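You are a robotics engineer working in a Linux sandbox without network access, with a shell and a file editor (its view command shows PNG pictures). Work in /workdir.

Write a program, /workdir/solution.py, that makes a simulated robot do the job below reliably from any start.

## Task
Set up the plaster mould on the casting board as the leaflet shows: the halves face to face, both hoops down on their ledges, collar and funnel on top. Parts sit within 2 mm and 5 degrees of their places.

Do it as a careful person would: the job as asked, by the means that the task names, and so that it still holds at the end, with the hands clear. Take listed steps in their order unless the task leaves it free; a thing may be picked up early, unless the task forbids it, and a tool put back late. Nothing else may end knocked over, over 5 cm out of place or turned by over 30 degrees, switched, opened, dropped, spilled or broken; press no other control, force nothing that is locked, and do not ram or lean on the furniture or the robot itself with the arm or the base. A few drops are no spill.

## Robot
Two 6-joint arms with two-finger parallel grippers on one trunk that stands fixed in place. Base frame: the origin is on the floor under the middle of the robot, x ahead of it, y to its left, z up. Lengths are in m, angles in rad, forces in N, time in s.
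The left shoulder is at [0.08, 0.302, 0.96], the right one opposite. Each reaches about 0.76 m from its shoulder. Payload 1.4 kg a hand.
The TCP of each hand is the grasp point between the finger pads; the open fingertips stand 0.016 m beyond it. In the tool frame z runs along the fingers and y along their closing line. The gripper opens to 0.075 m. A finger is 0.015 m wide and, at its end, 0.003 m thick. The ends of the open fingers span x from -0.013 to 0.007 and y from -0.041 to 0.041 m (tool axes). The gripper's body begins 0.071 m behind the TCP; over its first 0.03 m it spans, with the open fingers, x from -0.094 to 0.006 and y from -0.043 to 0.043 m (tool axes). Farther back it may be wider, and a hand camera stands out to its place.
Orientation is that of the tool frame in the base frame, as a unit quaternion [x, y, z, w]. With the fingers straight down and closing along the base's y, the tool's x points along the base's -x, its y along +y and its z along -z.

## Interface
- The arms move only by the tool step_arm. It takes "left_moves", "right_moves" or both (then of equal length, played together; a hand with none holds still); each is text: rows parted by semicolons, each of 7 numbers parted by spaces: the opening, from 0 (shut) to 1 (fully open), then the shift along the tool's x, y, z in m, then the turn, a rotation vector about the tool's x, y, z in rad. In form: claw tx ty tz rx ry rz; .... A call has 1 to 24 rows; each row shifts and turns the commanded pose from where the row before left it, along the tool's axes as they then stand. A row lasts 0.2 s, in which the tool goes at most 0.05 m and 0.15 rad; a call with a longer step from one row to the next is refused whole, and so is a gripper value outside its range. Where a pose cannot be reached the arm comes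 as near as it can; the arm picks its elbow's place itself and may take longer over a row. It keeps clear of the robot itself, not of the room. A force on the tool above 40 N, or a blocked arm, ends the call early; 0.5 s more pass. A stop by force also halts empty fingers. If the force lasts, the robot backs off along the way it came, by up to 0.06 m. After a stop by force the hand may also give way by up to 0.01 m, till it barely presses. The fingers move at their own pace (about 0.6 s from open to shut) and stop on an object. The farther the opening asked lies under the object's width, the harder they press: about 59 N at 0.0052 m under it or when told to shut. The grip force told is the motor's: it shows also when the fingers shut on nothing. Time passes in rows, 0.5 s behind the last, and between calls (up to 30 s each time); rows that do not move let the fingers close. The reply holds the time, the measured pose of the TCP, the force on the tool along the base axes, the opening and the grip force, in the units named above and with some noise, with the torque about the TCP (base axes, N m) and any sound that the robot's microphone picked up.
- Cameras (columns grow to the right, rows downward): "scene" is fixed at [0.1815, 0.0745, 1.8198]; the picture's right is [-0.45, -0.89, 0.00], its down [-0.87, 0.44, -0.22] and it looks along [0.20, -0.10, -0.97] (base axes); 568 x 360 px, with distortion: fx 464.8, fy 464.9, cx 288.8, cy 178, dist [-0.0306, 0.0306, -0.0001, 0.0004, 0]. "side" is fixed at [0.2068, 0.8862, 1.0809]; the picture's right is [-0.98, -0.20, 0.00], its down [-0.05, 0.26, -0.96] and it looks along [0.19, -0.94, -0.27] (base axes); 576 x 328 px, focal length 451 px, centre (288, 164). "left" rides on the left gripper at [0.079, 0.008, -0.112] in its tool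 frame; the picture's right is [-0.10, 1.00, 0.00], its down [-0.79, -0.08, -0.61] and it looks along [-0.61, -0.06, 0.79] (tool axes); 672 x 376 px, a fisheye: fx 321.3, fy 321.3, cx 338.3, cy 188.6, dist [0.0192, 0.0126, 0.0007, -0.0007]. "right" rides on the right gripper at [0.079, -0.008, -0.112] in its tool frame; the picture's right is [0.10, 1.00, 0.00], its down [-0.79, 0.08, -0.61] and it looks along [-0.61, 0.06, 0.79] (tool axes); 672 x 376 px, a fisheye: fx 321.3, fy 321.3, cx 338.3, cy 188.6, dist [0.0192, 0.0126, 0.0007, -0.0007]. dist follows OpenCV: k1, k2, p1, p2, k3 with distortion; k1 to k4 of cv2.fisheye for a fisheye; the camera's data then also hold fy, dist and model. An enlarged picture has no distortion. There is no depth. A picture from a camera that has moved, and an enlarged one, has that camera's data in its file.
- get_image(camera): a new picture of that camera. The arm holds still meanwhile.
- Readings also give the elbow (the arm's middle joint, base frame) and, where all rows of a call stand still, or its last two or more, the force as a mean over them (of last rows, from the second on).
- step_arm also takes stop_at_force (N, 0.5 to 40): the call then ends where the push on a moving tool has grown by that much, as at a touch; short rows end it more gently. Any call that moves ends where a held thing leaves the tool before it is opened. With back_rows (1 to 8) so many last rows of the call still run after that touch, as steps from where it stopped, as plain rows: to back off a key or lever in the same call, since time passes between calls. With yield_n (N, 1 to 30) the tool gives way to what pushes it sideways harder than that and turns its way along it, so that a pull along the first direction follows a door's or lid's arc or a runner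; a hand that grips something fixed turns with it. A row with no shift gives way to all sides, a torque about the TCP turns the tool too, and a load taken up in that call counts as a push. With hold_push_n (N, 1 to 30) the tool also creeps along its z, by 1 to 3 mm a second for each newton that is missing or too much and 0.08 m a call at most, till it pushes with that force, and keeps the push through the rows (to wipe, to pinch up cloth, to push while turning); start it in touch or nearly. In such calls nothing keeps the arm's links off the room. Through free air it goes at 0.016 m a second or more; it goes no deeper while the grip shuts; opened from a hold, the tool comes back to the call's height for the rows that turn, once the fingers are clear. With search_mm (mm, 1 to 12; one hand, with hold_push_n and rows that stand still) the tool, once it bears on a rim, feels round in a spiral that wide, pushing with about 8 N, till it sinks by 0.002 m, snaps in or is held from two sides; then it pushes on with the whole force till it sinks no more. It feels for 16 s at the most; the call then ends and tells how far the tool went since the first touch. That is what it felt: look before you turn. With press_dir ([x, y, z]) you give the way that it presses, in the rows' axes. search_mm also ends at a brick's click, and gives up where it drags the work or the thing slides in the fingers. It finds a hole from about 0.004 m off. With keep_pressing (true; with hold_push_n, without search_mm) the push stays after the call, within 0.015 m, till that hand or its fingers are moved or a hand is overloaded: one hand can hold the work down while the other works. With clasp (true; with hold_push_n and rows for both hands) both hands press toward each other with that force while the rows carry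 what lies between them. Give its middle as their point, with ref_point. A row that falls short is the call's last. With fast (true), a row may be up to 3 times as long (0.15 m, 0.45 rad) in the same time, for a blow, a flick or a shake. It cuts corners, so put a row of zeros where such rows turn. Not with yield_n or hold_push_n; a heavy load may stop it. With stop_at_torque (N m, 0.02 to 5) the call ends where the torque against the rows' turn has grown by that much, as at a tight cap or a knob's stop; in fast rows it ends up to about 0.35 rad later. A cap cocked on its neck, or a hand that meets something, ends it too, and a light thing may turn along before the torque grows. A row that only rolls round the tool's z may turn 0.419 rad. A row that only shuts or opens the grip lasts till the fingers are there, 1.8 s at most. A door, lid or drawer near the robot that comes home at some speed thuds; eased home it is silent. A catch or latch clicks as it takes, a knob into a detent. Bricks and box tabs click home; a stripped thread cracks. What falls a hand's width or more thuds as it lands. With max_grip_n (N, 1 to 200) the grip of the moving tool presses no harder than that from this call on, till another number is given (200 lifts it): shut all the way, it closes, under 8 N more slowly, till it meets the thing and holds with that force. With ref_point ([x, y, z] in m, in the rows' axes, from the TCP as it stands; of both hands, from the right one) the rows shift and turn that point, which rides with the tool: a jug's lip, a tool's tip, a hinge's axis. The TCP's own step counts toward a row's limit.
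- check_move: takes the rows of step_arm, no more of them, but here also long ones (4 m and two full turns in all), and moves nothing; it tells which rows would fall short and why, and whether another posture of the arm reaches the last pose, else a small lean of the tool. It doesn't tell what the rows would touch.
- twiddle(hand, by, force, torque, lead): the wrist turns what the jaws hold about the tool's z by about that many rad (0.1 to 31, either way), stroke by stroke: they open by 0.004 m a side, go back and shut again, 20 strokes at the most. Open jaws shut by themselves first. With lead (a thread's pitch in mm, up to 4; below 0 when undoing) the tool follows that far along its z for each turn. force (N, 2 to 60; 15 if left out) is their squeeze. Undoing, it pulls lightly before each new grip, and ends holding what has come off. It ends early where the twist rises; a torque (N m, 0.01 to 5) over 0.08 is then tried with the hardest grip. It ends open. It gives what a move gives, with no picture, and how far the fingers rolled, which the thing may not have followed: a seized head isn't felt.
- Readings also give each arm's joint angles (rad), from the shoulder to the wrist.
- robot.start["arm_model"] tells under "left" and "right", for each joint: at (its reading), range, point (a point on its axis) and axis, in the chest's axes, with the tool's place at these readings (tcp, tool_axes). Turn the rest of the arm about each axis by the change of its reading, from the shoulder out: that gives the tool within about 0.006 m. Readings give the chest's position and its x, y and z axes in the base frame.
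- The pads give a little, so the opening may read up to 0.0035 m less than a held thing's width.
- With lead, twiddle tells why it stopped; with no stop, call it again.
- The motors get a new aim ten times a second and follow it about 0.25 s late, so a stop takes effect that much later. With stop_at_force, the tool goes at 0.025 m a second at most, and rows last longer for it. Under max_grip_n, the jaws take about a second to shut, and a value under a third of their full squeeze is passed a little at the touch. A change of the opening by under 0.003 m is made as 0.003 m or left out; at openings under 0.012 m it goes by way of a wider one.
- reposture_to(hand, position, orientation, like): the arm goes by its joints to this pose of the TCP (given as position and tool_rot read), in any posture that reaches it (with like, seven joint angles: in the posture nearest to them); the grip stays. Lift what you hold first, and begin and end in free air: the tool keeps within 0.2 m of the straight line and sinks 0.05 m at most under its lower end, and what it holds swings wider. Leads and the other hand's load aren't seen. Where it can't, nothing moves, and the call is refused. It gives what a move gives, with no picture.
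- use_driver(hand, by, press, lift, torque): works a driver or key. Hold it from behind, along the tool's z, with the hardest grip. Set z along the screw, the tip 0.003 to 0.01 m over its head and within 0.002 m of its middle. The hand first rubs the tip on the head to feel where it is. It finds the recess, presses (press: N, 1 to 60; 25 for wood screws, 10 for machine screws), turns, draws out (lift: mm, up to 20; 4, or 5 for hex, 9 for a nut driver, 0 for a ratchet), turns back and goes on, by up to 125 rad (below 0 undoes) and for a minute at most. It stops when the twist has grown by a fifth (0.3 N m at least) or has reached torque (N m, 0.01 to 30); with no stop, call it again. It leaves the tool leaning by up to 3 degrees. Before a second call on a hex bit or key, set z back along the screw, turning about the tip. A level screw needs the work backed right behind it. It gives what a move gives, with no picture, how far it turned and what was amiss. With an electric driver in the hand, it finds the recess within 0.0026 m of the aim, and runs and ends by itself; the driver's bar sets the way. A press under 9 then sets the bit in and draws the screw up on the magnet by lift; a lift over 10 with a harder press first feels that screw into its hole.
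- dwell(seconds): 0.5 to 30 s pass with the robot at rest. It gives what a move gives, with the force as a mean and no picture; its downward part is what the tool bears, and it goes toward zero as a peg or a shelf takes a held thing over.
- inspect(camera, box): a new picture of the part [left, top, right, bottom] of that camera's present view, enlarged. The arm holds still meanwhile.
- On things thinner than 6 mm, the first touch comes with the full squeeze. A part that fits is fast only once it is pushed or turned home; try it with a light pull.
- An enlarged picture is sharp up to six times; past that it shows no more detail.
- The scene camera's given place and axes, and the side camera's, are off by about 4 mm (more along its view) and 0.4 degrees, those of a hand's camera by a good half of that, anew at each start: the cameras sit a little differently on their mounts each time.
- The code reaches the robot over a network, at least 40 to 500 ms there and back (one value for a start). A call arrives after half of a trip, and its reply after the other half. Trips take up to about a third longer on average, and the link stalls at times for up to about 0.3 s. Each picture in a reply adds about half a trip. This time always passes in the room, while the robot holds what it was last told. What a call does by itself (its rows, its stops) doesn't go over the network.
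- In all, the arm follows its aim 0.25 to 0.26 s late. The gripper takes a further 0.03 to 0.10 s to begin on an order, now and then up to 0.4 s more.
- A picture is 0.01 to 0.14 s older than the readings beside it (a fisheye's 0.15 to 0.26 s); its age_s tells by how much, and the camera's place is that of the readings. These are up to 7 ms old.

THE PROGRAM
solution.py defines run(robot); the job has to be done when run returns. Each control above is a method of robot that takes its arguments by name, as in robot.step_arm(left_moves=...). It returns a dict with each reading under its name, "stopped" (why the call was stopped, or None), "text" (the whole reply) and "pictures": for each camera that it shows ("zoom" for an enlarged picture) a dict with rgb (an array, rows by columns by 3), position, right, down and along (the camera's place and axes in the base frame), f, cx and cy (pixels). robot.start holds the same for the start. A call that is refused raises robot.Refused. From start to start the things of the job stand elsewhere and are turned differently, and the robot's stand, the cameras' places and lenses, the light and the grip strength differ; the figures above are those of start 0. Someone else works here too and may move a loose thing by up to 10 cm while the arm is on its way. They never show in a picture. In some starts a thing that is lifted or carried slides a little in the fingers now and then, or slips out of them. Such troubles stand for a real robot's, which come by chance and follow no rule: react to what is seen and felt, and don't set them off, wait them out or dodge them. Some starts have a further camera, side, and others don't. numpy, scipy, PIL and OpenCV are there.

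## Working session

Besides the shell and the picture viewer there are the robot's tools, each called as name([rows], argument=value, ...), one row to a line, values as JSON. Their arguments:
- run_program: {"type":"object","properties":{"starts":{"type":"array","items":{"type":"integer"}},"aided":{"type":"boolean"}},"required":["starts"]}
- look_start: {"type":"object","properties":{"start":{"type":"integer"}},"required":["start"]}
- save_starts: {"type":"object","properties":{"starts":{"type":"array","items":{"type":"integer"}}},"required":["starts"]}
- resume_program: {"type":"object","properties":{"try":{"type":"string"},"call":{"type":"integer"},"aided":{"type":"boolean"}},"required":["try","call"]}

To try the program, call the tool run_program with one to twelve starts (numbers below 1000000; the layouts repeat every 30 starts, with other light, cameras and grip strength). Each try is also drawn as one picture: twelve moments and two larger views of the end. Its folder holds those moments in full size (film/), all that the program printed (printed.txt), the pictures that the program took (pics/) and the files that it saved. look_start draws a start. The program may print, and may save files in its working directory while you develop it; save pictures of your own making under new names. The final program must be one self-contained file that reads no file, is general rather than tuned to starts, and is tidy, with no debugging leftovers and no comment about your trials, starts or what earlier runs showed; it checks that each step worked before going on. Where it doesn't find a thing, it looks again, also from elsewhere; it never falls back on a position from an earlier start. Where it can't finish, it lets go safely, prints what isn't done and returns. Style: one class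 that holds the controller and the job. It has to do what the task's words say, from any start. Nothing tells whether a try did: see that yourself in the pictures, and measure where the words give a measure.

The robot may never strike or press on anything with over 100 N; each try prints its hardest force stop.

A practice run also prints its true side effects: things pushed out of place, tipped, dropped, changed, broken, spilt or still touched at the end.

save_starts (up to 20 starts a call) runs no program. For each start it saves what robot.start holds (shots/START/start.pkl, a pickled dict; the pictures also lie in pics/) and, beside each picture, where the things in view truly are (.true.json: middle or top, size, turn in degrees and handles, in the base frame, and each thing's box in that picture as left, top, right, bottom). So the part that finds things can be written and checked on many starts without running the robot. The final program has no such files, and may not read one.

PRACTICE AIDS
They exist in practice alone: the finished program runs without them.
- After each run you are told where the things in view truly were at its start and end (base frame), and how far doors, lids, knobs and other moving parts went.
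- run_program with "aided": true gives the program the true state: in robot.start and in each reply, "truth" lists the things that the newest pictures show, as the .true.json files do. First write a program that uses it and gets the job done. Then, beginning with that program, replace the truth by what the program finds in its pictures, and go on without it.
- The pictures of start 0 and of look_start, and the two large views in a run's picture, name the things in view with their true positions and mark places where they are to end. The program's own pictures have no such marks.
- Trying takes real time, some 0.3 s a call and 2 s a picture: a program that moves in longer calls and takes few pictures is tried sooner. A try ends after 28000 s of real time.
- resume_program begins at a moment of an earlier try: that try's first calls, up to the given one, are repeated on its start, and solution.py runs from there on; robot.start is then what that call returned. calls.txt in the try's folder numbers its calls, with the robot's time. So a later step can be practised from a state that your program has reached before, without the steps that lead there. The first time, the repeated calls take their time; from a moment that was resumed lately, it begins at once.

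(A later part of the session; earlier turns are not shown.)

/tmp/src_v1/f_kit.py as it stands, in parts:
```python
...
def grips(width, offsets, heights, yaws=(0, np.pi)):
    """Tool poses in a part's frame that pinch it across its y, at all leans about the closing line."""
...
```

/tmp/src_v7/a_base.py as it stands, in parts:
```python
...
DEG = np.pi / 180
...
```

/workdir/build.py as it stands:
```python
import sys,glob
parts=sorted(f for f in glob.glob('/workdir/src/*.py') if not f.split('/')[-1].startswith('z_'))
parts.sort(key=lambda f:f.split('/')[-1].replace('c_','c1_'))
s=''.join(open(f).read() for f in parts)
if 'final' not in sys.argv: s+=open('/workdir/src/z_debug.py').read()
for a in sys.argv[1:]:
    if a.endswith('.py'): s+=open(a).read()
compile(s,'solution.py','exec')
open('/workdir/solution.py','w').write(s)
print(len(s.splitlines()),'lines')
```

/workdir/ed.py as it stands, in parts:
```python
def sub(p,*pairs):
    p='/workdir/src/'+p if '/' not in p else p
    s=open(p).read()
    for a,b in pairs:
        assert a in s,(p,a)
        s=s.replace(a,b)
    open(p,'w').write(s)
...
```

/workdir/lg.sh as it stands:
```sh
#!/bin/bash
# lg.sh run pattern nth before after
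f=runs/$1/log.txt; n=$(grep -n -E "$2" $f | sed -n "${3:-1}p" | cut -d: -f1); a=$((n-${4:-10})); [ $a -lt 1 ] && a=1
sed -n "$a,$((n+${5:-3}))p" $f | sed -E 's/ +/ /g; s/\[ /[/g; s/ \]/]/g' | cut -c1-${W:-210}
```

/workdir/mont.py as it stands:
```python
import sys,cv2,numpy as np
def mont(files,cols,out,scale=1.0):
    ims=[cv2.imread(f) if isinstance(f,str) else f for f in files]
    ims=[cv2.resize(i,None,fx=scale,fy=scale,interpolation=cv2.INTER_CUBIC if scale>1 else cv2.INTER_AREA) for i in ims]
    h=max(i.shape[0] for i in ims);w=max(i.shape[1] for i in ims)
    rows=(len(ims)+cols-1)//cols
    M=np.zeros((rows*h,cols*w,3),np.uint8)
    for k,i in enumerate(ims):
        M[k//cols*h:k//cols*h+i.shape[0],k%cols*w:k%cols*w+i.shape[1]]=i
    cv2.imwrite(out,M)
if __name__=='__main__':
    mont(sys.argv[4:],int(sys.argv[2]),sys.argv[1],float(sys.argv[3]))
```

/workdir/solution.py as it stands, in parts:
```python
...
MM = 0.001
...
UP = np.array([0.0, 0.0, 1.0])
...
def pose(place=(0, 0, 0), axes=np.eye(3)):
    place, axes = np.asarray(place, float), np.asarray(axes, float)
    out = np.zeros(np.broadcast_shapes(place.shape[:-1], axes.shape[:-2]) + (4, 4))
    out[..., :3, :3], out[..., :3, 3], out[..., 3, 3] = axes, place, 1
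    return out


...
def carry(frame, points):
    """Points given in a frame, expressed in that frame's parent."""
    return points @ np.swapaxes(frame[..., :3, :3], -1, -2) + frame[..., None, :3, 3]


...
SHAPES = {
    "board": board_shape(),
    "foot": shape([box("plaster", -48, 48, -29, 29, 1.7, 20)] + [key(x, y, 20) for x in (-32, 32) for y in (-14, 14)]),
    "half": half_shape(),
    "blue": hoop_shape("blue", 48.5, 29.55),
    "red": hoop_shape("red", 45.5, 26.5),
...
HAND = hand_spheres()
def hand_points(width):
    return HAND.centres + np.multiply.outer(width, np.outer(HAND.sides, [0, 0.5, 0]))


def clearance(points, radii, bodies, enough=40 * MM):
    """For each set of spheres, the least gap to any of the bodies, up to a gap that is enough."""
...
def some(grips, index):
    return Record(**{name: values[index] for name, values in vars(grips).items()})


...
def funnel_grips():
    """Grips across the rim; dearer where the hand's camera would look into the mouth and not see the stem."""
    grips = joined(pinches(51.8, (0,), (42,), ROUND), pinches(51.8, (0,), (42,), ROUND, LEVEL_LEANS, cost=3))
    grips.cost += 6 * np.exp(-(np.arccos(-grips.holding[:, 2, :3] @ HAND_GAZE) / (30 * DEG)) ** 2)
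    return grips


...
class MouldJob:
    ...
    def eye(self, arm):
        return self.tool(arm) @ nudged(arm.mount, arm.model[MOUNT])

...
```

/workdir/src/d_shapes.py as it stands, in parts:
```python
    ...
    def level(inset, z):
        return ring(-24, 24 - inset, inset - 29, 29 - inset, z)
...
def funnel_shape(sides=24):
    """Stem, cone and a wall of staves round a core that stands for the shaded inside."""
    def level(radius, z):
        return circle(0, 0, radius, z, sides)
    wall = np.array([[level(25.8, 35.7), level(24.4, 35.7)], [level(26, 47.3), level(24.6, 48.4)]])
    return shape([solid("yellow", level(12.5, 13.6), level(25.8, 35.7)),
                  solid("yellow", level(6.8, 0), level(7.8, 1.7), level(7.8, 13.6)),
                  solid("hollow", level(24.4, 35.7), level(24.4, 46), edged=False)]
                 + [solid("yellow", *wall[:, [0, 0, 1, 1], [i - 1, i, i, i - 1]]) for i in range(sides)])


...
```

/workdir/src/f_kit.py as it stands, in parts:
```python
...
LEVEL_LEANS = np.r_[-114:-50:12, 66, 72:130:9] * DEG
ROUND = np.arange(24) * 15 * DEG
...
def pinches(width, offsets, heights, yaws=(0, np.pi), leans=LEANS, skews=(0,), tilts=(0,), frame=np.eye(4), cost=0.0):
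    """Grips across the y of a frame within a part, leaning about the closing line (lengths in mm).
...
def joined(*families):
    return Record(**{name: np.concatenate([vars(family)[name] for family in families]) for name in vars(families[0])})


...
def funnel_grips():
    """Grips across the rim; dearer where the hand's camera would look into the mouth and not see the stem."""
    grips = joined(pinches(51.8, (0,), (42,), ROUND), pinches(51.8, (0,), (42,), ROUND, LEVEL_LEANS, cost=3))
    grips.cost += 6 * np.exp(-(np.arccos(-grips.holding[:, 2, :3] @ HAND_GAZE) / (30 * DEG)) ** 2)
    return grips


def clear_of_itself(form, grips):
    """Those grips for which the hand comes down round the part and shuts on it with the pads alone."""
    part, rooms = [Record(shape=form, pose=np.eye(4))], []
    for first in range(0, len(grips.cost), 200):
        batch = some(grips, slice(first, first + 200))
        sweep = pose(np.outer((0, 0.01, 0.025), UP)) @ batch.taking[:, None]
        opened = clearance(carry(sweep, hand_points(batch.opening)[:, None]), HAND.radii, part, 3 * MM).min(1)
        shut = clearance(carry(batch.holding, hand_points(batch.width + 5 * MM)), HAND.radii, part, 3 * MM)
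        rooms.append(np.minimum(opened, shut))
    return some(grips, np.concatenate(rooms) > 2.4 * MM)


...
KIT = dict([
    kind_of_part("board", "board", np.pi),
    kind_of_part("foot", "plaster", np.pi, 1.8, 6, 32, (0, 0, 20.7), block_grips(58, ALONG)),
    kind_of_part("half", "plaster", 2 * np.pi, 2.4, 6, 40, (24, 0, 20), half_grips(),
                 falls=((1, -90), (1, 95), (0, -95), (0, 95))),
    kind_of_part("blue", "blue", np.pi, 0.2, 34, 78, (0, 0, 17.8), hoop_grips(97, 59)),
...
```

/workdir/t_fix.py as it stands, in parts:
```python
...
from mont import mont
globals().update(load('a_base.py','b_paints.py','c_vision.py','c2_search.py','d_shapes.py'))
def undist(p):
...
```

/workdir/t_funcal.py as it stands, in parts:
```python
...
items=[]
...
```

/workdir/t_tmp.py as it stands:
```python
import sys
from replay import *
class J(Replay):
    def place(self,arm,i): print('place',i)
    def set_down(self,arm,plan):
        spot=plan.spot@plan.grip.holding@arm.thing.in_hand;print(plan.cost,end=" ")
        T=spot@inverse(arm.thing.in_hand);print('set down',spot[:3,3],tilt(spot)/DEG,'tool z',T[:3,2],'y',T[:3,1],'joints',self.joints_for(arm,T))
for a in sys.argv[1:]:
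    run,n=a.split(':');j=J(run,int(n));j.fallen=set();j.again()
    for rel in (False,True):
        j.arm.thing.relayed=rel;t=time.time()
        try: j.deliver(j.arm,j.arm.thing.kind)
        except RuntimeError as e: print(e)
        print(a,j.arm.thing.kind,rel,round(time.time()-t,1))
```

View /workdir/tmp.png

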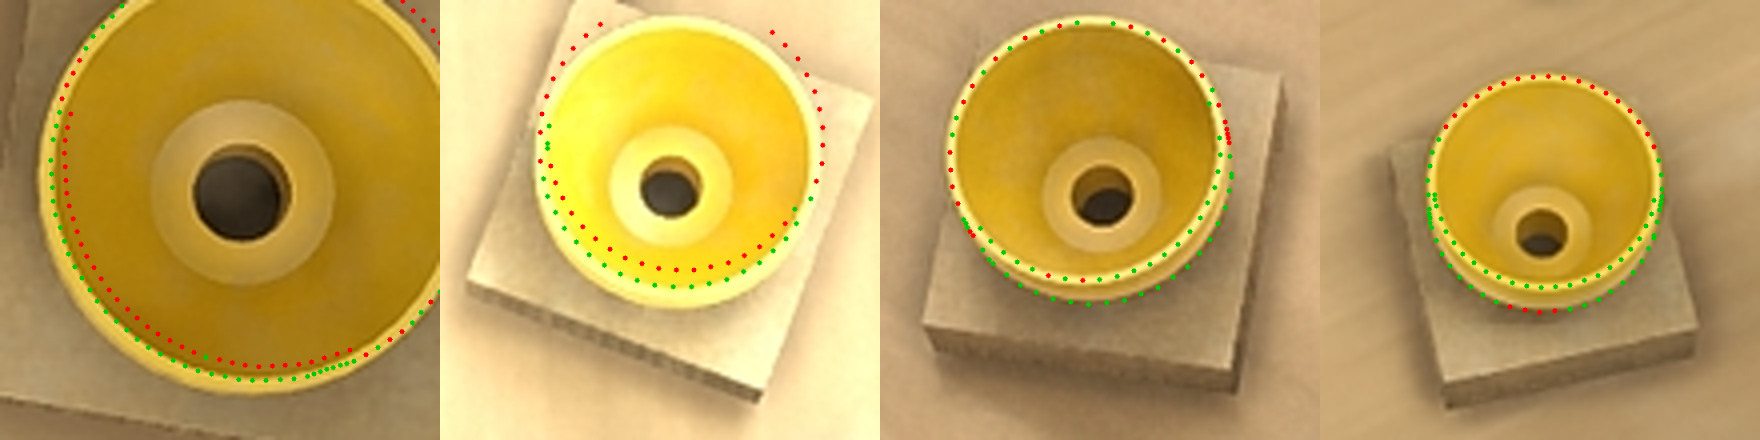

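```bash
cd /workdir; python3 build.py
```

```text
2086 lines
```

run_program(starts=[105])

```text
start 105: the program ran to its end; ended at 475 s after 343 calls; force stops 0; side effects: none; picture: runs/036_start105/film.png
truly, at the start (base frame, m): casting board middle [0.469, -0.075, 0.763], turned -159.0 degrees; plaster mould foot middle [0.337, 0.194, 0.763], turned 75.0 degrees; plaster mould half middle [0.381, -0.32, 0.793], turned -84.0 degrees; plaster mould half middle [0.319, 0.038, 0.793], turned -156.0 degrees; blue mould hoop middle [0.522, 0.079, 0.757], turned -128.0 degrees; red mould hoop middle [0.474, 0.227, 0.757], turned -57.0 degrees; plaster mould collar middle [0.474, -0.213, 0.76], turned 152.0 degrees; yellow funnel middle [0.321, -0.151, 0.781], turned -54.0 degrees; funnel holder middle [0.321, -0.151, 0.76], turned -54.0 degrees; plaster mould leaflet middle [0.702, 0.039, 0.883], turned -89.0 degrees
truly, at the end (base frame, m): casting board middle [0.469, -0.075, 0.763], turned -160.0 degrees; plaster mould foot middle [0.469, -0.076, 0.783], turned -159.0 degrees; plaster mould half middle [0.492, -0.067, 0.833], turned 20.0 degrees; plaster mould half middle [0.447, -0.084, 0.833], turned -160.0 degrees; blue mould hoop middle [0.469, -0.076, 0.815], turned -159.0 degrees; red mould hoop middle [0.469, -0.076, 0.849], turned 20.0 degrees; plaster mould collar middle [0.469, -0.076, 0.88], turned -159.0 degrees; yellow funnel middle [0.321, -0.151, 0.781], turned -54.0 degrees
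Trouble: the red caught on its way down.
Trouble: the red caught on its way down.
Trouble: attempt to get argmin of an empty sequence.
Trouble: attempt to get argmin of an empty sequence.
Trouble: attempt to get argmin of an empty sequence.
Trouble: attempt to get argmin of an empty sequence.
Trouble: attempt to get argmin of an empty sequence.
Trouble: attempt to get argmin of an empty sequence.
Trouble: attempt to get argmin of an empty sequence.
Trouble: attempt to get argmin of an empty sequence.
Trouble: attempt to get argmin of an empty sequence.
Trouble: attempt to get argmin of an empty sequence.
Trouble: attempt to get argmin of an empty sequence.
Trouble: attempt to get argmin of an empty sequence.
Trouble: attempt to get argmin of an empty sequence.
Trouble: attempt to get argmin of an empty sequence.
Trouble: attempt to get argmin of an empty sequence.
Trouble: attempt to get argmin of an empty sequence.
Trouble: attempt to get argmin of an empty sequence.
Trouble: attempt to get argmin of an empty sequence.
Trouble: attempt to get argmin of an empty sequence.
Trouble: attempt to get argmin of an empty sequence.
Trouble: attempt to get argmin of an empty sequence.
Trouble: attempt to get argmin of an empty sequence.
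Trouble: attempt to get argmin of an empty sequence.
Not set up: funnel.
```

```bash
cd /workdir; W=200 ./lg.sh 036_start105 "argmin" 1 3 22
```

```text
[413.4] likeliest collar merit 165 guess [1]
[413.4] seat check 173/0.96 [-0.01 -0.13 0. 0. 0. 0.09]
[413.4] SEATED collar
[413.4] TROUBLE attempt to get argmin of an empty sequence Traceback (most recent call last):
 File "solution.py", line 2068, in spy
 step(*a)
 ~~~~^^^^
 File "solution.py", line 1866, in advance
 plan = self.plan_clearing() or self.plan_pick(due)
 ~~~~~~~~~~~~~~^^^^^
 File "solution.py", line 2030, in plan_pick
 p = super().plan_pick(kind)
 File "solution.py", line 1676, in plan_pick
 plans.append(Record(arm=arm, thing=thing, grip=some(grips, costs.argmin()), cost=costs.min(), spot=None))
 ~~~~~~~~~~~~^^
ValueError: attempt to get argmin of an empty sequence

[413.4] ^^^ widths [0.0749, 0.0677] tool [[0.225, 0.516, 1.066], [0.474, -0.073, 0.927]]
[416.7] TROUBLE attempt to get argmin of an empty sequence Traceback (most recent call last):
 File "solution.py", line 2068, in spy
 step(*a)
 ~~~~^^^^
 File "solution.py", line 1866, in advance
 plan = self.plan_clearing() or self.plan_pick(due)
 ~~~~~~~~~~~~~~^^^^^
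 File "solution.py", line 2030, in plan_pick
```

```bash
cd /workdir; python3 - <<'E'
from ed import *
sub('f_kit.py',('pinches(51.8, (0,), (42,), ROUND), pinches(51.8, (0,), (42,), ROUND, LEVEL_LEANS, cost=3)','pinches(52, (0,), (42,), ROUND), pinches(52, (0,), (42,), ROUND, LEVEL_LEANS, cost=3)'))
E
python3 build.py final; python3 -c "
from solution import *
print({n:k.grips and len(k.grips.cost) for n,k in KIT.items()})"; cd /tmp/old; python3 -c "
from solution import *
print({n:k.grips and len(k.grips.cost) for n,k in KIT.items()})"; cd /workdir; OMP_NUM_THREADS=1 python3 t_tmp.py 035_start105:72 035_start105:82 033_start108:121 033_start84:67 033_start92:78 035_start102:75 | cut -c1-170; python3 build.py
```

```text
1920 lines
{'board': None, 'foot': 7796, 'half': 631, 'blue': 1296, 'red': 1148, 'collar': 8304, 'funnel': 24}
{'board': None, 'foot': 7796, 'half': 631, 'blue': 1296, 'red': 1148, 'collar': 8304, 'funnel': 768}
14.862461638488051 set down [ 0.37 -0.2   0.76] 49.999999999999986 tool z [-0.17  0.61 -0.77] y [ 0.97  0.26 -0.  ] joints [-0.23  0.83  1.83  0.86  0.98  0.97]
035_start105:72 funnel False 1.0
14.862461638488051 set down [ 0.37 -0.2   0.76] 49.999999999999986 tool z [-0.17  0.61 -0.77] y [ 0.97  0.26 -0.  ] joints [-0.23  0.83  1.83  0.86  0.98  0.97]
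035_start105:72 funnel True 0.8
15.102454627516549 set down [0.47 0.02 0.76] 50.0 tool z [ 0.83 -0.22 -0.52] y [0.26 0.97 0.  ] joints [0.97 0.81 1.72 0.13 2.49 0.98]
035_start105:82 funnel False 0.9
15.102454627516549 set down [0.47 0.02 0.76] 50.0 tool z [ 0.83 -0.22 -0.52] y [0.26 0.97 0.  ] joints [0.97 0.81 1.72 0.13 2.49 0.98]
035_start105:82 funnel True 0.9
place 16
033_start108:121 funnel False 0.0
12.937928452971411 set down [0.48 0.15 0.76] 49.99999999999997 tool z [ 0.   -0.14 -0.99] y [-1. -0. -0.] joints [0.12 0.81 1.52 0.81 1.43 1.69]
033_start108:121 funnel True 0.3
place 6
033_start84:67 funnel False 0.0
14.062500915156813 set down [ 0.42 -0.15  0.76] 50.0 tool z [-0.11  0.43 -0.9 ] y [0.97 0.26 0.  ] joints [0.   0.83 1.65 0.81 1.13 1.28]
033_start84:67 funnel True 0.8
place 20
033_start92:78 funnel False 0.0
14.56613569311847 set down [0.39 0.17 0.76] 50.0 tool z [ 0.27  0.47 -0.84] y [ 0.87 -0.5   0.  ] joints [ 0.85  0.77  1.8   0.78  2.09 -1.19]
033_start92:78 funnel True 0.4
place 6
035_start102:75 funnel False 0.0
13.895506246547878 set down [0.42 0.06 0.76] 49.999999999999986 tool z [ 0.39  0.22 -0.9 ] y [ 0.5  -0.87  0.  ] joints [ 0.93  0.73  1.8   0.56  2.01 -1.71]
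035_start102:75 funnel True 0.6
2086 lines
```

```bash
cd /workdir; python3 - <<'E'
from ed import *
sub('f_kit.py',('np.concatenate(rooms) > 2.4 * MM','np.concatenate(rooms) > 2.15 * MM'))
E
python3 build.py final; python3 -c "
from solution import *
print({n:k.grips and len(k.grips.cost) for n,k in KIT.items()})"; OMP_NUM_THREADS=1 python3 t_tmp.py 035_start105:72 035_start105:82 033_start108:121 033_start84:67 033_start92:78 035_start102:75 | cut -c1-170; python3 build.py
```

```text
1920 lines
{'board': None, 'foot': 8300, 'half': 660, 'blue': 1336, 'red': 1148, 'collar': 8320, 'funnel': 456}
18.222420391156646 set down [ 0.37 -0.2   0.76] 49.999999999999986 tool z [-0.17  0.61 -0.77] y [ 0.97  0.26 -0.  ] joints [-0.23  0.83  1.83  0.86  0.98  0.97]
035_start105:72 funnel False 0.9
18.222420391156646 set down [ 0.37 -0.2   0.76] 49.999999999999986 tool z [-0.17  0.61 -0.77] y [ 0.97  0.26 -0.  ] joints [-0.23  0.83  1.83  0.86  0.98  0.97]
035_start105:72 funnel True 0.8
18.71309131552533 set down [ 0.51 -0.15  0.76] 50.0 tool z [ 0.22  0.83 -0.52] y [-0.97  0.26  0.  ] joints [-0.02  0.71  1.91  0.16  0.59 -1.13]
035_start105:82 funnel False 0.9
18.71309131552533 set down [ 0.51 -0.15  0.76] 50.0 tool z [ 0.22  0.83 -0.52] y [-0.97  0.26  0.  ] joints [-0.02  0.71  1.91  0.16  0.59 -1.13]
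035_start105:82 funnel True 0.9
place 16
033_start108:121 funnel False 0.0
19.93641955512411 set down [0.48 0.18 0.76] 49.99999999999997 tool z [ 0.   -0.14 -0.99] y [-1. -0. -0.] joints [0.06 0.8  1.53 0.82 1.43 1.64]
033_start108:121 funnel True 0.6
place 6
033_start84:67 funnel False 0.0
17.583508512640716 set down [ 0.34 -0.08  0.76] 50.0 tool z [-0.22  0.38 -0.9 ] y [0.87 0.5  0.  ] joints [0.25 0.73 1.84 0.73 1.13 1.26]
033_start84:67 funnel True 1.0
place 20
033_start92:78 funnel False 0.0
17.92604548776928 set down [0.39 0.22 0.76] 50.0 tool z [ 0.27  0.47 -0.84] y [ 0.87 -0.5   0.  ] joints [ 0.75  0.67  2.01  0.62  2.11 -1.3 ]
033_start92:78 funnel True 0.6
place 6
035_start102:75 funnel False 0.0
17.369646190055818 set down [0.45 0.2  0.76] 49.999999999999986 tool z [-0.   -0.44 -0.9 ] y [-1.  0.  0.] joints [-0.13  0.79  1.69  0.74  1.12  1.42]
035_start102:75 funnel True 0.8
2086 lines
```

```bash
cd /workdir; for r in runs/03*; do [ -f $r/log.txt ] && grep -A14 "PLAN funnel" $r/log.txt | grep -o "picked width [0-9.]*"; done | sort | uniq -c; python3 - <<'E'
from ed import *
sub('f_kit.py',('np.concatenate(rooms) > 2.15 * MM','np.concatenate(rooms) > 2.4 * MM'),
('''    grips = joined(pinches(52, (0,), (42,), ROUND), pinches(52, (0,), (42,), ROUND, LEVEL_LEANS, cost=3))''','''    grips = joined(pinches(52.6, (0,), (42,), ROUND), pinches(52.6, (0,), (42,), ROUND, LEVEL_LEANS, cost=3))'''))
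E
python3 build.py final; python3 -c "
from solution import *
print({n:k.grips and len(k.grips.cost) for n,k in KIT.items()})"
```

```text
      1 picked width 49.5
      3 picked width 49.9
      1 picked width 50.0
      1 picked width 50.1
      2 picked width 50.2
      2 picked width 50.3
      1 picked width 50.4
      1 picked width 50.5
      1 picked width 50.6
      2 picked width 50.7
      5 picked width 50.8
      7 picked width 50.9
      5 picked width 51.0
      1 picked width 51.1
      3 picked width 51.2
1920 lines
{'board': None, 'foot': 7796, 'half': 631, 'blue': 1296, 'red': 1148, 'collar': 8304, 'funnel': 336}
```

```bash
cd /workdir; python3 - <<'E'
from solution import *
np.set_printoptions(suppress=True,precision=2,linewidth=200)
g=funnel_grips();g=some(g,np.arange(0,len(g.cost),24));part=[Record(shape=SHAPES['funnel'],pose=np.eye(4))]
sweep = pose(np.outer((0, 0.01, 0.025), UP)) @ g.taking[:, None]
print(clearance(carry(sweep, hand_points(g.opening)[:, None]), HAND.radii, part, 3 * MM).min(1)/MM)
P=carry(g.holding, hand_points(g.width + 5 * MM))
print(clearance(P, HAND.radii, part, 3 * MM)/MM)
d=clearance(P[8][:,None],HAND.radii[:,None],part,3*MM);print(P[8][d.argmin()]/MM,d.min())
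for i,s in enumerate(SHAPES['funnel'].solids):
    v=(s.normals@P[8][d.argmin()]-s.offsets)
    if v.max()<3*MM: print(i,v/MM,s.normals)
E
```

```text
[3. 3. 3. 3. 3. 3. 3. 3. 3. 3. 3. 3. 3. 3. 3. 3. 3. 3. 3. 3. 3. 3. 3. 3. 3. 3. 3. 3. 3. 3. 3. 3.]
[2.61 2.38 2.45 2.32 2.16 2.21 2.52 2.52 2.53 2.38 2.47 2.28 2.13 2.02 1.96 1.95 1.99 2.07 2.24 2.25 2.51 2.58 2.61 2.44 2.2  2.38 2.59 2.55 2.36 2.48 2.55 2.3 ]
[-7.15 28.8  38.23] 0.0025324708393877834
0 [-26.12 -19.47 -13.08  -7.38  -2.76   0.46   2.06   1.93   0.09  -3.34  -8.13 -13.95 -20.41 -27.06 -33.45 -39.15 -43.77 -46.98 -48.59 -48.46 -46.62 -43.19 -38.4  -32.58 -24.63   2.53] [[ 0.85  0.11 -0.51]
 [ 0.79  0.33 -0.51]
 [ 0.68  0.52 -0.51]
 [ 0.52  0.68 -0.51]
 [ 0.33  0.79 -0.51]
 [ 0.11  0.85 -0.51]
 [-0.11  0.85 -0.51]
 [-0.33  0.79 -0.51]
 [-0.52  0.68 -0.51]
 [-0.68  0.52 -0.51]
 [-0.79  0.33 -0.51]
 [-0.85  0.11 -0.51]
 [-0.85 -0.11 -0.51]
 [-0.79 -0.33 -0.51]
 [-0.68 -0.52 -0.51]
 [-0.52 -0.68 -0.51]
 [-0.33 -0.79 -0.51]
 [-0.11 -0.85 -0.51]
 [ 0.11 -0.85 -0.51]
 [ 0.33 -0.79 -0.51]
 [ 0.52 -0.68 -0.51]
 [ 0.68 -0.52 -0.51]
 [ 0.79 -0.33 -0.51]
 [ 0.85 -0.11 -0.51]
 [-0.    0.   -1.  ]
 [ 0.    0.    1.  ]]
```

```bash
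cd /workdir; python3 - <<'E'
from ed import *
sub('f_kit.py',('pinches(52.6,','pinches(52.4,'))
sub('d_shapes.py',('[[level(25.8, 35.7), level(24.4, 35.7)],','[[level(25.9, 42), level(24.5, 42)],'),('level(12.5, 13.6), level(25.8, 35.7))','level(12.5, 13.6), level(25.8, 35.7), level(25.9, 42))'),('level(24.4, 35.7), level(24.4, 46)','level(24.5, 42), level(24.5, 46)'))
E
python3 build.py final; python3 -c "
from solution import *
print({n:k.grips and len(k.grips.cost) for n,k in KIT.items()})"; OMP_NUM_THREADS=1 python3 t_funcal.py "[(6.8,0),(7.8,1.7),(7.8,13.6),(12.5,13.6),(25.8,35.7),(26,47.3),(24.6,48.4)]" 1;  OMP_NUM_THREADS=1 python3 t_tmp.py 035_start105:72 035_start105:82 033_start108:121 | cut -c1-170; python3 build.py
```

```text
1920 lines
{'board': None, 'foot': 7796, 'half': 631, 'blue': 1296, 'red': 1148, 'collar': 8304, 'funnel': 744}
median res 0.220970229599907
median res 0.214512804986191
support 0.921000455504774 0.7599431818181818
[[ 6.74  0.02  0.22  0.29]
 [ 7.67  1.53  0.09  0.28]
 [ 8.1  13.56  0.3   0.7 ]
 [12.51 13.66  0.1   0.2 ]
 [25.81 35.81  0.04  0.15]
 [26.04 47.06  0.04  0.14]
 [24.61 48.52  0.03  0.13]]
17.74134126725382 set down [ 0.37 -0.2   0.76] 49.999999999999986 tool z [-0.17  0.62 -0.77] y [ 0.97  0.26 -0.  ] joints [-0.23  0.83  1.83  0.87  0.98  0.97]
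035_start105:72 funnel False 1.5
17.74134126725382 set down [ 0.37 -0.2   0.76] 49.999999999999986 tool z [-0.17  0.62 -0.77] y [ 0.97  0.26 -0.  ] joints [-0.23  0.83  1.83  0.87  0.98  0.97]
035_start105:72 funnel True 1.4
18.01296081072074 set down [0.44 0.06 0.76] 50.0 tool z [ 0.74  0.43 -0.52] y [-0.5   0.87  0.  ] joints [ 0.87  0.65  2.21 -0.7   1.86  0.2 ]
035_start105:82 funnel False 1.4
18.01296081072074 set down [0.44 0.06 0.76] 50.0 tool z [ 0.74  0.43 -0.52] y [-0.5   0.87  0.  ] joints [ 0.87  0.65  2.21 -0.7   1.86  0.2 ]
035_start105:82 funnel True 1.6
place 16
033_start108:121 funnel False 0.0
15.742396346296132 set down [0.48 0.18 0.76] 49.99999999999998 tool z [ 0.   -0.14 -0.99] y [-1. -0. -0.] joints [0.06 0.8  1.53 0.82 1.43 1.64]
033_start108:121 funnel True 1.0
2086 lines
```

run_program(starts=[105])

```text
start 105: the program ran to its end; ended at 503 s after 348 calls; force stops 0; side effects: none; picture: runs/037_start105/film.png
truly, at the start (base frame, m): casting board middle [0.469, -0.075, 0.763], turned -159.0 degrees; plaster mould foot middle [0.337, 0.194, 0.763], turned 75.0 degrees; plaster mould half middle [0.381, -0.32, 0.793], turned -84.0 degrees; plaster mould half middle [0.319, 0.038, 0.793], turned -156.0 degrees; blue mould hoop middle [0.522, 0.079, 0.757], turned -128.0 degrees; red mould hoop middle [0.474, 0.227, 0.757], turned -57.0 degrees; plaster mould collar middle [0.474, -0.213, 0.76], turned 152.0 degrees; yellow funnel middle [0.321, -0.151, 0.781], turned -54.0 degrees; funnel holder middle [0.321, -0.151, 0.76], turned -54.0 degrees; plaster mould leaflet middle [0.702, 0.039, 0.883], turned -89.0 degrees
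truly, at the end (base frame, m): casting board middle [0.469, -0.075, 0.763], turned -160.0 degrees; plaster mould foot middle [0.47, -0.076, 0.783], turned -159.0 degrees; plaster mould half middle [0.492, -0.067, 0.833], turned 21.0 degrees; plaster mould half middle [0.447, -0.084, 0.833], turned -160.0 degrees; blue mould hoop middle [0.469, -0.075, 0.815], turned -159.0 degrees; red mould hoop middle [0.469, -0.075, 0.849], turned 21.0 degrees; plaster mould collar middle [0.469, -0.076, 0.88], turned -160.0 degrees; yellow funnel middle [0.468, -0.076, 0.9], turned 30.0 degrees
Trouble: the half caught on its way down.
The mould is set up.
```

```bash
cd /workdir; cat > exp/relay.py <<'E'


class Relayer(Debug):
    once = False

    def grip_costs(self, arm, thing):
        costs = super().grip_costs(arm, thing)
        if thing.kind == "funnel" and not self.once:
            lean = np.arcsin(-KIT["funnel"].grips.holding[:, 2, 0])
            costs = costs + 3 * (np.abs(lean - 6 * DEG) > DEG)
        return costs

    def pick(self, arm, thing, grip):
        super().pick(arm, thing, grip)
        if thing.kind == "funnel" and not self.once:
            self.once = thing.relayed = True


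def run(robot):
    job = Relayer(robot)
    try:
        job.run()
    except Exception:
        print(traceback.format_exc())
E
python3 build.py exp/relay.py
```

```text
2110 lines
```

run_program(starts=[99,105,101,102,104,106])

```text
start 99: the program ran to its end; ended at 589 s after 364 calls; force stops 0; side effects: none; picture: runs/038_start99/film.png
truly, at the start (base frame, m): casting board middle [0.396, 0.02, 0.763], turned -1.0 degrees; plaster mould foot middle [0.383, 0.23, 0.763], turned 103.0 degrees; plaster mould half middle [0.548, -0.075, 0.793], turned 117.0 degrees; plaster mould half middle [0.477, -0.21, 0.793], turned 109.0 degrees; blue mould hoop middle [0.524, 0.178, 0.757], turned -54.0 degrees; red mould hoop middle [0.565, 0.326, 0.757], turned 44.0 degrees; plaster mould collar middle [0.365, -0.197, 0.76], turned 17.0 degrees; yellow funnel middle [0.366, -0.1, 0.781], turned -114.0 degrees; funnel holder middle [0.366, -0.1, 0.76], turned -114.0 degrees
truly, at the end (base frame, m): casting board middle [0.396, 0.02, 0.763], turned -1.0 degrees; plaster mould foot middle [0.396, 0.02, 0.783], turned 179.0 degrees; plaster mould half middle [0.372, 0.02, 0.833], turned 179.0 degrees; plaster mould half middle [0.42, 0.019, 0.833], turned -1.0 degrees; blue mould hoop middle [0.396, 0.02, 0.815], turned -1.0 degrees; red mould hoop middle [0.395, 0.02, 0.849], turned -1.0 degrees; plaster mould collar middle [0.395, 0.019, 0.88], turned -1.0 degrees; yellow funnel middle [0.395, 0.019, 0.9], turned -63.0 degrees
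Trouble: the half isn't where it was.
The mould is set up.

start 105: the program ran to its end; ended at 594 s after 376 calls; force stops 0; side effects: none; picture: runs/038_start105/film.png
truly, at the start (base frame, m): casting board middle [0.469, -0.075, 0.763], turned -159.0 degrees; plaster mould foot middle [0.337, 0.194, 0.763], turned 75.0 degrees; plaster mould half middle [0.381, -0.32, 0.793], turned -84.0 degrees; plaster mould half middle [0.319, 0.038, 0.793], turned -156.0 degrees; blue mould hoop middle [0.522, 0.079, 0.757], turned -128.0 degrees; red mould hoop middle [0.474, 0.227, 0.757], turned -57.0 degrees; plaster mould collar middle [0.474, -0.213, 0.76], turned 152.0 degrees; yellow funnel middle [0.321, -0.151, 0.781], turned -54.0 degrees; funnel holder middle [0.321, -0.151, 0.76], turned -54.0 degrees; plaster mould leaflet middle [0.702, 0.039, 0.883], turned -89.0 degrees
truly, at the end (base frame, m): casting board middle [0.469, -0.075, 0.763], turned -159.0 degrees; plaster mould foot middle [0.469, -0.075, 0.783], turned -159.0 degrees; plaster mould half middle [0.491, -0.067, 0.833], turned 20.0 degrees; plaster mould half middle [0.446, -0.084, 0.833], turned -160.0 degrees; blue mould hoop middle [0.468, -0.075, 0.815], turned -159.0 degrees; red mould hoop middle [0.469, -0.075, 0.849], turned 21.0 degrees; plaster mould collar middle [0.469, -0.076, 0.88], turned -160.0 degrees; yellow funnel middle [0.469, -0.076, 0.9], turned 38.0 degrees
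Trouble: the left arm stopped short: stopped in row 8 (left hand): the held thing left the tool; the commanded pose is now the measured one.
Trouble: the right arm stopped short: stopped in row 8 (right hand): the held thing left the tool; the commanded pose is now the measured one.
The mould is set up.

start 101: the program ran to its end; ended at 629 s after 393 calls; force stops 0; side effects: none; picture: runs/038_start101/film.png
truly, at the start (base frame, m): casting board middle [0.427, -0.021, 0.763], turned -89.0 degrees; plaster mould foot middle [0.298, 0.027, 0.763], turned -7.0 degrees; plaster mould half middle [0.542, -0.046, 0.793], turned -1.0 degrees; plaster mould half middle [0.429, -0.2, 0.793], turned -51.0 degrees; blue mould hoop middle [0.394, 0.139, 0.757], turned 146.0 degrees; red mould hoop middle [0.519, 0.123, 0.757], turned -135.0 degrees; plaster mould collar middle [0.313, -0.254, 0.76], turned -24.0 degrees; yellow funnel middle [0.331, -0.162, 0.781], turned -104.0 degrees; funnel holder middle [0.331, -0.162, 0.76], turned -104.0 degrees; plaster mould leaflet middle [0.693, -0.096, 0.883], turned -89.0 degrees
truly, at the end (base frame, m): casting board middle [0.427, -0.021, 0.763], turned -89.0 degrees; plaster mould foot middle [0.427, -0.021, 0.783], turned 91.0 degrees; plaster mould half middle [0.428, -0.045, 0.833], turned -89.0 degrees; plaster mould half middle [0.427, 0.003, 0.833], turned 91.0 degrees; blue mould hoop middle [0.427, -0.021, 0.815], turned 91.0 degrees; red mould hoop middle [0.427, -0.02, 0.849], turned 91.0 degrees; plaster mould collar middle [0.427, -0.021, 0.88], turned 91.0 degrees; yellow funnel middle [0.427, -0.021, 0.9], turned -159.0 degrees
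Trouble: the red isn't where it was.
Trouble: the right arm stopped short: stopped in row 8 (right hand): the held thing left the tool; the commanded pose is now the measured one.
The mould is set up.

start 102: the program ran to its end; ended at 575 s after 389 calls; force stops 0; side effects: none; picture: runs/038_start102/film.png
truly, at the start (base frame, m): casting board middle [0.497, 0.104, 0.763], turned -68.0 degrees; plaster mould foot middle [0.427, 0.275, 0.763], turned 85.0 degrees; plaster mould half middle [0.45, -0.154, 0.793], turned -161.0 degrees; plaster mould half middle [0.616, -0.167, 0.793], turned -153.0 degrees; blue mould hoop middle [0.357, 0.123, 0.757], turned -99.0 degrees; red mould hoop middle [0.539, 0.322, 0.757], turned -129.0 degrees; plaster mould collar middle [0.47, -0.056, 0.76], turned -162.0 degrees; yellow funnel middle [0.363, -0.053, 0.781], turned -102.0 degrees; funnel holder middle [0.363, -0.053, 0.76], turned -102.0 degrees
truly, at the end (base frame, m): casting board middle [0.497, 0.104, 0.763], turned -68.0 degrees; plaster mould foot middle [0.496, 0.103, 0.783], turned 113.0 degrees; plaster mould half middle [0.505, 0.081, 0.833], turned -67.0 degrees; plaster mould half middle [0.487, 0.126, 0.833], turned 113.0 degrees; blue mould hoop middle [0.496, 0.104, 0.815], turned -68.0 degrees; red mould hoop middle [0.496, 0.103, 0.849], turned 113.0 degrees; plaster mould collar middle [0.496, 0.104, 0.88], turned 112.0 degrees; yellow funnel middle [0.496, 0.104, 0.9], turned -68.0 degrees
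Trouble: the half isn't where it was.
Trouble: the blue caught on its way down.
The mould is set up.

start 104: the program ran to its end; ended at 715 s after 392 calls; force stops 0; side effects: none; picture: runs/038_start104/film.png
truly, at the start (base frame, m): casting board middle [0.453, 0.025, 0.763], turned 29.0 degrees; plaster mould foot middle [0.375, 0.205, 0.763], turned -37.0 degrees; plaster mould half middle [0.476, -0.141, 0.793], turned 36.0 degrees; plaster mould half middle [0.576, -0.248, 0.793], turned 135.0 degrees; blue mould hoop middle [0.294, 0.036, 0.757], turned -107.0 degrees; red mould hoop middle [0.516, 0.198, 0.757], turned -121.0 degrees; plaster mould collar middle [0.398, -0.202, 0.76], turned 91.0 degrees; yellow funnel middle [0.301, -0.205, 0.781], turned -92.0 degrees; funnel holder middle [0.301, -0.205, 0.76], turned -92.0 degrees
truly, at the end (base frame, m): casting board middle [0.453, 0.025, 0.763], turned 29.0 degrees; plaster mould foot middle [0.453, 0.026, 0.783], turned 29.0 degrees; plaster mould half middle [0.474, 0.037, 0.833], turned 29.0 degrees; plaster mould half middle [0.433, 0.014, 0.833], turned -151.0 degrees; blue mould hoop middle [0.454, 0.026, 0.815], turned 29.0 degrees; red mould hoop middle [0.453, 0.026, 0.849], turned -151.0 degrees; plaster mould collar middle [0.453, 0.026, 0.88], turned 29.0 degrees; yellow funnel middle [0.453, 0.026, 0.9], turned 165.0 degrees; funnel holder middle [0.301, -0.205, 0.76], turned -92.0 degrees
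Trouble: the blue isn't where it was.
Trouble: the funnel doesn't show in the fingers as it should.
The mould is set up.

start 106: the program ran to its end; ended at 587 s after 390 calls; force stops 0; side effects: none; picture: runs/038_start106/film.png
truly, at the start (base frame, m): casting board middle [0.467, 0.018, 0.763], turned 177.0 degrees; plaster mould foot middle [0.348, 0.187, 0.763], turned 44.0 degrees; plaster mould half middle [0.369, -0.268, 0.793], turned -104.0 degrees; plaster mould half middle [0.571, -0.25, 0.793], turned -156.0 degrees; blue mould hoop middle [0.483, 0.205, 0.757], turned -87.0 degrees; red mould hoop middle [0.595, 0.179, 0.757], turned 4.0 degrees; plaster mould collar middle [0.46, -0.249, 0.76], turned -109.0 degrees; yellow funnel middle [0.435, -0.111, 0.781], turned -66.0 degrees; funnel holder middle [0.435, -0.111, 0.76], turned -66.0 degrees
truly, at the end (base frame, m): casting board middle [0.467, 0.018, 0.763], turned 177.0 degrees; plaster mould foot middle [0.468, 0.018, 0.783], turned -3.0 degrees; plaster mould half middle [0.443, 0.019, 0.833], turned 177.0 degrees; plaster mould half middle [0.491, 0.017, 0.833], turned -3.0 degrees; blue mould hoop middle [0.467, 0.018, 0.815], turned -3.0 degrees; red mould hoop middle [0.467, 0.018, 0.849], turned -3.0 degrees; plaster mould collar middle [0.468, 0.018, 0.88], turned 177.0 degrees; yellow funnel middle [0.467, 0.018, 0.9], turned -48.0 degrees
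Trouble: the funnel isn't where it was.
The mould is set up.
```

```bash
cd /workdir; for s in 99 101 102 104 105 106; do echo "== $s"; sed -n '/PLAN funnel/,$p' runs/038_start$s/log.txt | grep -E "PLAN|SET DOWN|TROUBLE|SEATED|adopt|picked" | sed -E 's/ +/ /g' | cut -c1-150; done; W=230 ./lg.sh 038_start104 "funnel doesn't show" 1 16 3
```

```text
== 99
[ 474.1] PLAN funnel right cost 4.2 lean 18 width 52 grip [-2.47 0. 49.61] spot None 0.5s
[ 502.0] picked width 51.1 force 29.1 in-hand off [-0.36 0.16 -1.23 -0.19 -0.24 0.05]
[ 502.0] SET DOWN funnel [0.419, -0.154] -75
[ 528.0] PLAN funnel right cost 2.5 lean -19 width 52 grip [-5.35 0. 47.95] spot None 0.4s
[ 549.7] picked width 51.0 force 33.0 in-hand off [-0.35 0.1 0.67 -0.04 0.04 0.01]
[ 580.9] SEATED funnel
== 101
[ 518.4] PLAN funnel right cost 4.0 lean 18 width 52 grip [ 0.64 -2.39 49.61] spot None 0.4s
[ 543.0] picked width 51.4 force 29.9 in-hand off [-0.51 -0.46 -2.22 1.08 0.45 -0.35]
[ 543.0] SET DOWN funnel [0.394, -0.179] -75
[ 568.9] PLAN funnel right cost 2.5 lean -19 width 52 grip [-5.35 0. 47.95] spot None 0.5s
[ 591.5] picked width 50.8 force 32.2 in-hand off [ 1.31 0.47 0.68 -0.51 0.09 0.44]
[ 621.3] SEATED funnel
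== 102
[ 475.1] PLAN funnel left cost 4.1 lean 24 width 52 grip [-2.3 2.3 49.31] spot None 0.5s
[ 498.1] picked width 51.0 force 30.1 in-hand off [-1.79 -0.19 -0.68 0.16 -0.22 -0.06]
[ 498.1] SET DOWN funnel [0.319, 0.004] 75
[ 520.5] PLAN funnel left cost 2.6 lean -19 width 52 grip [-5.35 0. 47.95] spot None 0.9s
[ 542.0] picked width 49.9 force 31.0 in-hand off [ 0.58 0.12 0.87 -0.33 1.5 0.31]
[ 566.8] SEATED funnel
== 104
[ 502.5] PLAN funnel right cost 4.5 lean 24 width 52 grip [ 0.84 -3.14 49.31] spot None 0.5s
[ 533.5] picked width 50.4 force 30.8 in-hand off [-0.74 -0. -1.27 0.09 -0.13 -0.05]
[ 533.5] SET DOWN funnel [0.361, -0.144] 120
[ 556.2] PLAN funnel right cost 2.5 lean -20 width 52 grip [-5.35 0. 47.95] spot None 0.5s
[ 582.8] picked width 50.4 force 31.8 in-hand off [-0. 0. 2.11 -0. 0.24 0. ]
[ 594.0] TROUBLE the funnel doesn't show in the fingers as it should 
[ 598.6] SET DOWN funnel [0.314, 0.269] -60
[ 630.7] PLAN funnel left cost 2.6 lean -20 width 52 grip [-5.35 0. 47.95] spot None 1.1s
[ 671.0] picked width 49.7 force 31.9 in-hand off [ 0.41 -0.17 -1.78 0.02 0.87 0.02]
[ 705.5] SEATED funnel
== 105
[ 489.6] PLAN funnel right cost 4.0 lean 18 width 52 grip [-1.75 1.75 49.61] spot None 0.9s
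[ 515.8] picked width 50.8 force 30.5 in-hand off [ 0.04 0.17 -0.37 -0.22 -0.04 0.1 ]
[ 515.8] SET DOWN funnel [0.369, -0.204] -75
[ 535.8] PLAN funnel right cost 2.5 lean -19 width 52 grip [-5.35 0. 47.95] spot None 0.6s
[ 556.7] picked width 50.6 force 30.8 in-hand off [ 0.77 0.26 -1.04 -0.18 0.63 0.16]
[ 587.4] SEATED funnel
== 106
[ 459.7] PLAN funnel left cost 4.5 lean 24 width 52 grip [-1.63 2.82 49.31] spot None 0.7s
[ 496.9] picked width 49.9 force 33.7 in-hand off [ 4.01 -0.02 3.55 0.03 0.93 0.02]
[ 496.9] SET DOWN funnel [0.361, 0.094] -120
[ 517.7] adopt funnel [0.346, 0.085] -134 tilt 0 rest [-0.9 0. 0.5]
[ 517.7] TROUBLE the funnel isn't where it was 
[ 523.9] PLAN funnel left cost 2.7 lean -14 width 52 grip [-5.95 0. 47.35] spot None 1.6s
[ 548.6] picked width 49.6 force 33.1 in-hand off [ 0.47 -0.1 0.41 -0.12 0.13 0.17]
[ 579.3] SEATED funnel
[550.3] lower 4->-2 (-1.1 -0.6 -2.6) [-0.16 0.28 -0.04] j3 1.89
[556.2] look#74 1.2s tool [0.2 0.99 0.19 0.17 -0.07 -0.] doubt 0.8 board:35/0.92 half:15/0.83 blue:16/0.84 funnel:197/0.91
[556.2] PLAN funnel right cost 2.5 lean -20 width 52 grip [-5.35 0. 47.95] spot None 0.5s
[560.7] look#75 1.6s tool [-0.38 -0.26 -0.2 -0.03 0.11 -0.01] doubt 0.8 board:45/0.94 foot:15/0.83 half:21/0.88 funnel:195/0.92
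[560.7] settle 0.6 -> 0.6 in 0 [-0.43 0.19 -0.84 0.01 0.24 0.11]
[565.0] look#76 1.1s tool [-0.17 -0.08 -0.12 -0.01 0.03 0.] doubt 0.8 board:27/0.90 funnel:195/0.93
[565.0] settle 1.5 -> 1.5 in 0 [1.01 1.04 1.33 0.04 -0.18 0.04]
[572.0] lower 24->0 (-0.8 -0.7 -0.1) (-0.1 -0.5 0.4) (0.5 0.5 0.4) (1.3 1.4 0.9) [0.36 -0.34 0.1] j3 1.97
[573.5] look#77 1.2s tool [-0.01 0.05 -0.13 0.01 0.01 0.] doubt 0.8 board:36/0.92 funnel:184/0.93
[575.6] settle 2.0 -> 0.6 in 1 [-0.37 -0.35 0.33 -0.13 0.11 -0.2]
[582.8] likeliest funnel merit -12 guess [4]
[582.8] look#78 2.3s tool [0.44 0.22 0.26 0.07 -0.1 -0.03] doubt 0.8 board:50/0.94 foot:18/0.84 half:23/0.88 funnel*:157/0.31 slid [0. 0. 0. -0. 0. -0.]
[582.8] picked width 50.4 force 31.8 in-hand off [-0. 0. 2.11 -0. 0.24 0.]
[582.8] PLACE funnel 1
[594.0] likeliest funnel merit 1 guess [4]
[594.0] look#79 2.7s tool [-0.16 0.07 -0.11 -0.01 0.03 0.] doubt 0.7 half:15/0.83 half:22/0.80 blue:21/0.65 red:71/0.84 collar:177/0.92 funnel*:131/0.34 slid [0. -0. 0. 0. -0. 0.]
[594.0] TROUBLE the funnel doesn't show in the fingers as it should 
[594.0] ^^^ widths [0.0749, 0.0504] tool [[0.215, 0.525, 1.074], [0.448, 0.031, 0.957]]
[598.6] likeliest funnel merit 0 guess [2]
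[598.6] look#80 4.4s tool [0.04 -0.06 -0. -0.03 0.03 -0.02] doubt 0.6 half:23/0.85 blue:22/0.62 red:71/0.86 collar:177/0.93 funnel*:137/0.40 slid [0. -0. 0. 0. 0. -0.]
```

```bash
cd /workdir; python3 build.py final >/dev/null; python3 replay.py 038_start104 77 78 79 80 | cut -c1-200; python3 - <<'E'
import cv2
from mont import mont
mont([cv2.imread(f'/tmp/p{n}.png')[100:460,180:520] for n in (77,78,79,80)],4,'tmp.png',1.3)
E
```

```text
77 tool [-0.    0.05 -0.07  0.01  0.01  0.  ] board:36/0.92 funnel:184/0.93
78 tool [ 0.37  0.15  0.19  0.06 -0.09 -0.04] board:50/0.94 foot:18/0.84 half:23/0.88 funnel*:157/0.31 slid [ 0.  0.  0. -0.  0. -0.]
79 tool [-0.17  0.14 -0.03 -0.    0.02  0.01] half:15/0.83 half:22/0.80 blue:21/0.65 red:71/0.84 collar:177/0.92 funnel*:131/0.34 slid [ 0. -0.  0.  0. -0.  0.]
80 tool [-0.07 -0.17 -0.29 -0.04  0.04 -0.01] half:23/0.85 blue:22/0.62 red:71/0.86 collar:177/0.93 funnel*:137/0.40 slid [ 0. -0.  0.  0.  0. -0.]
```

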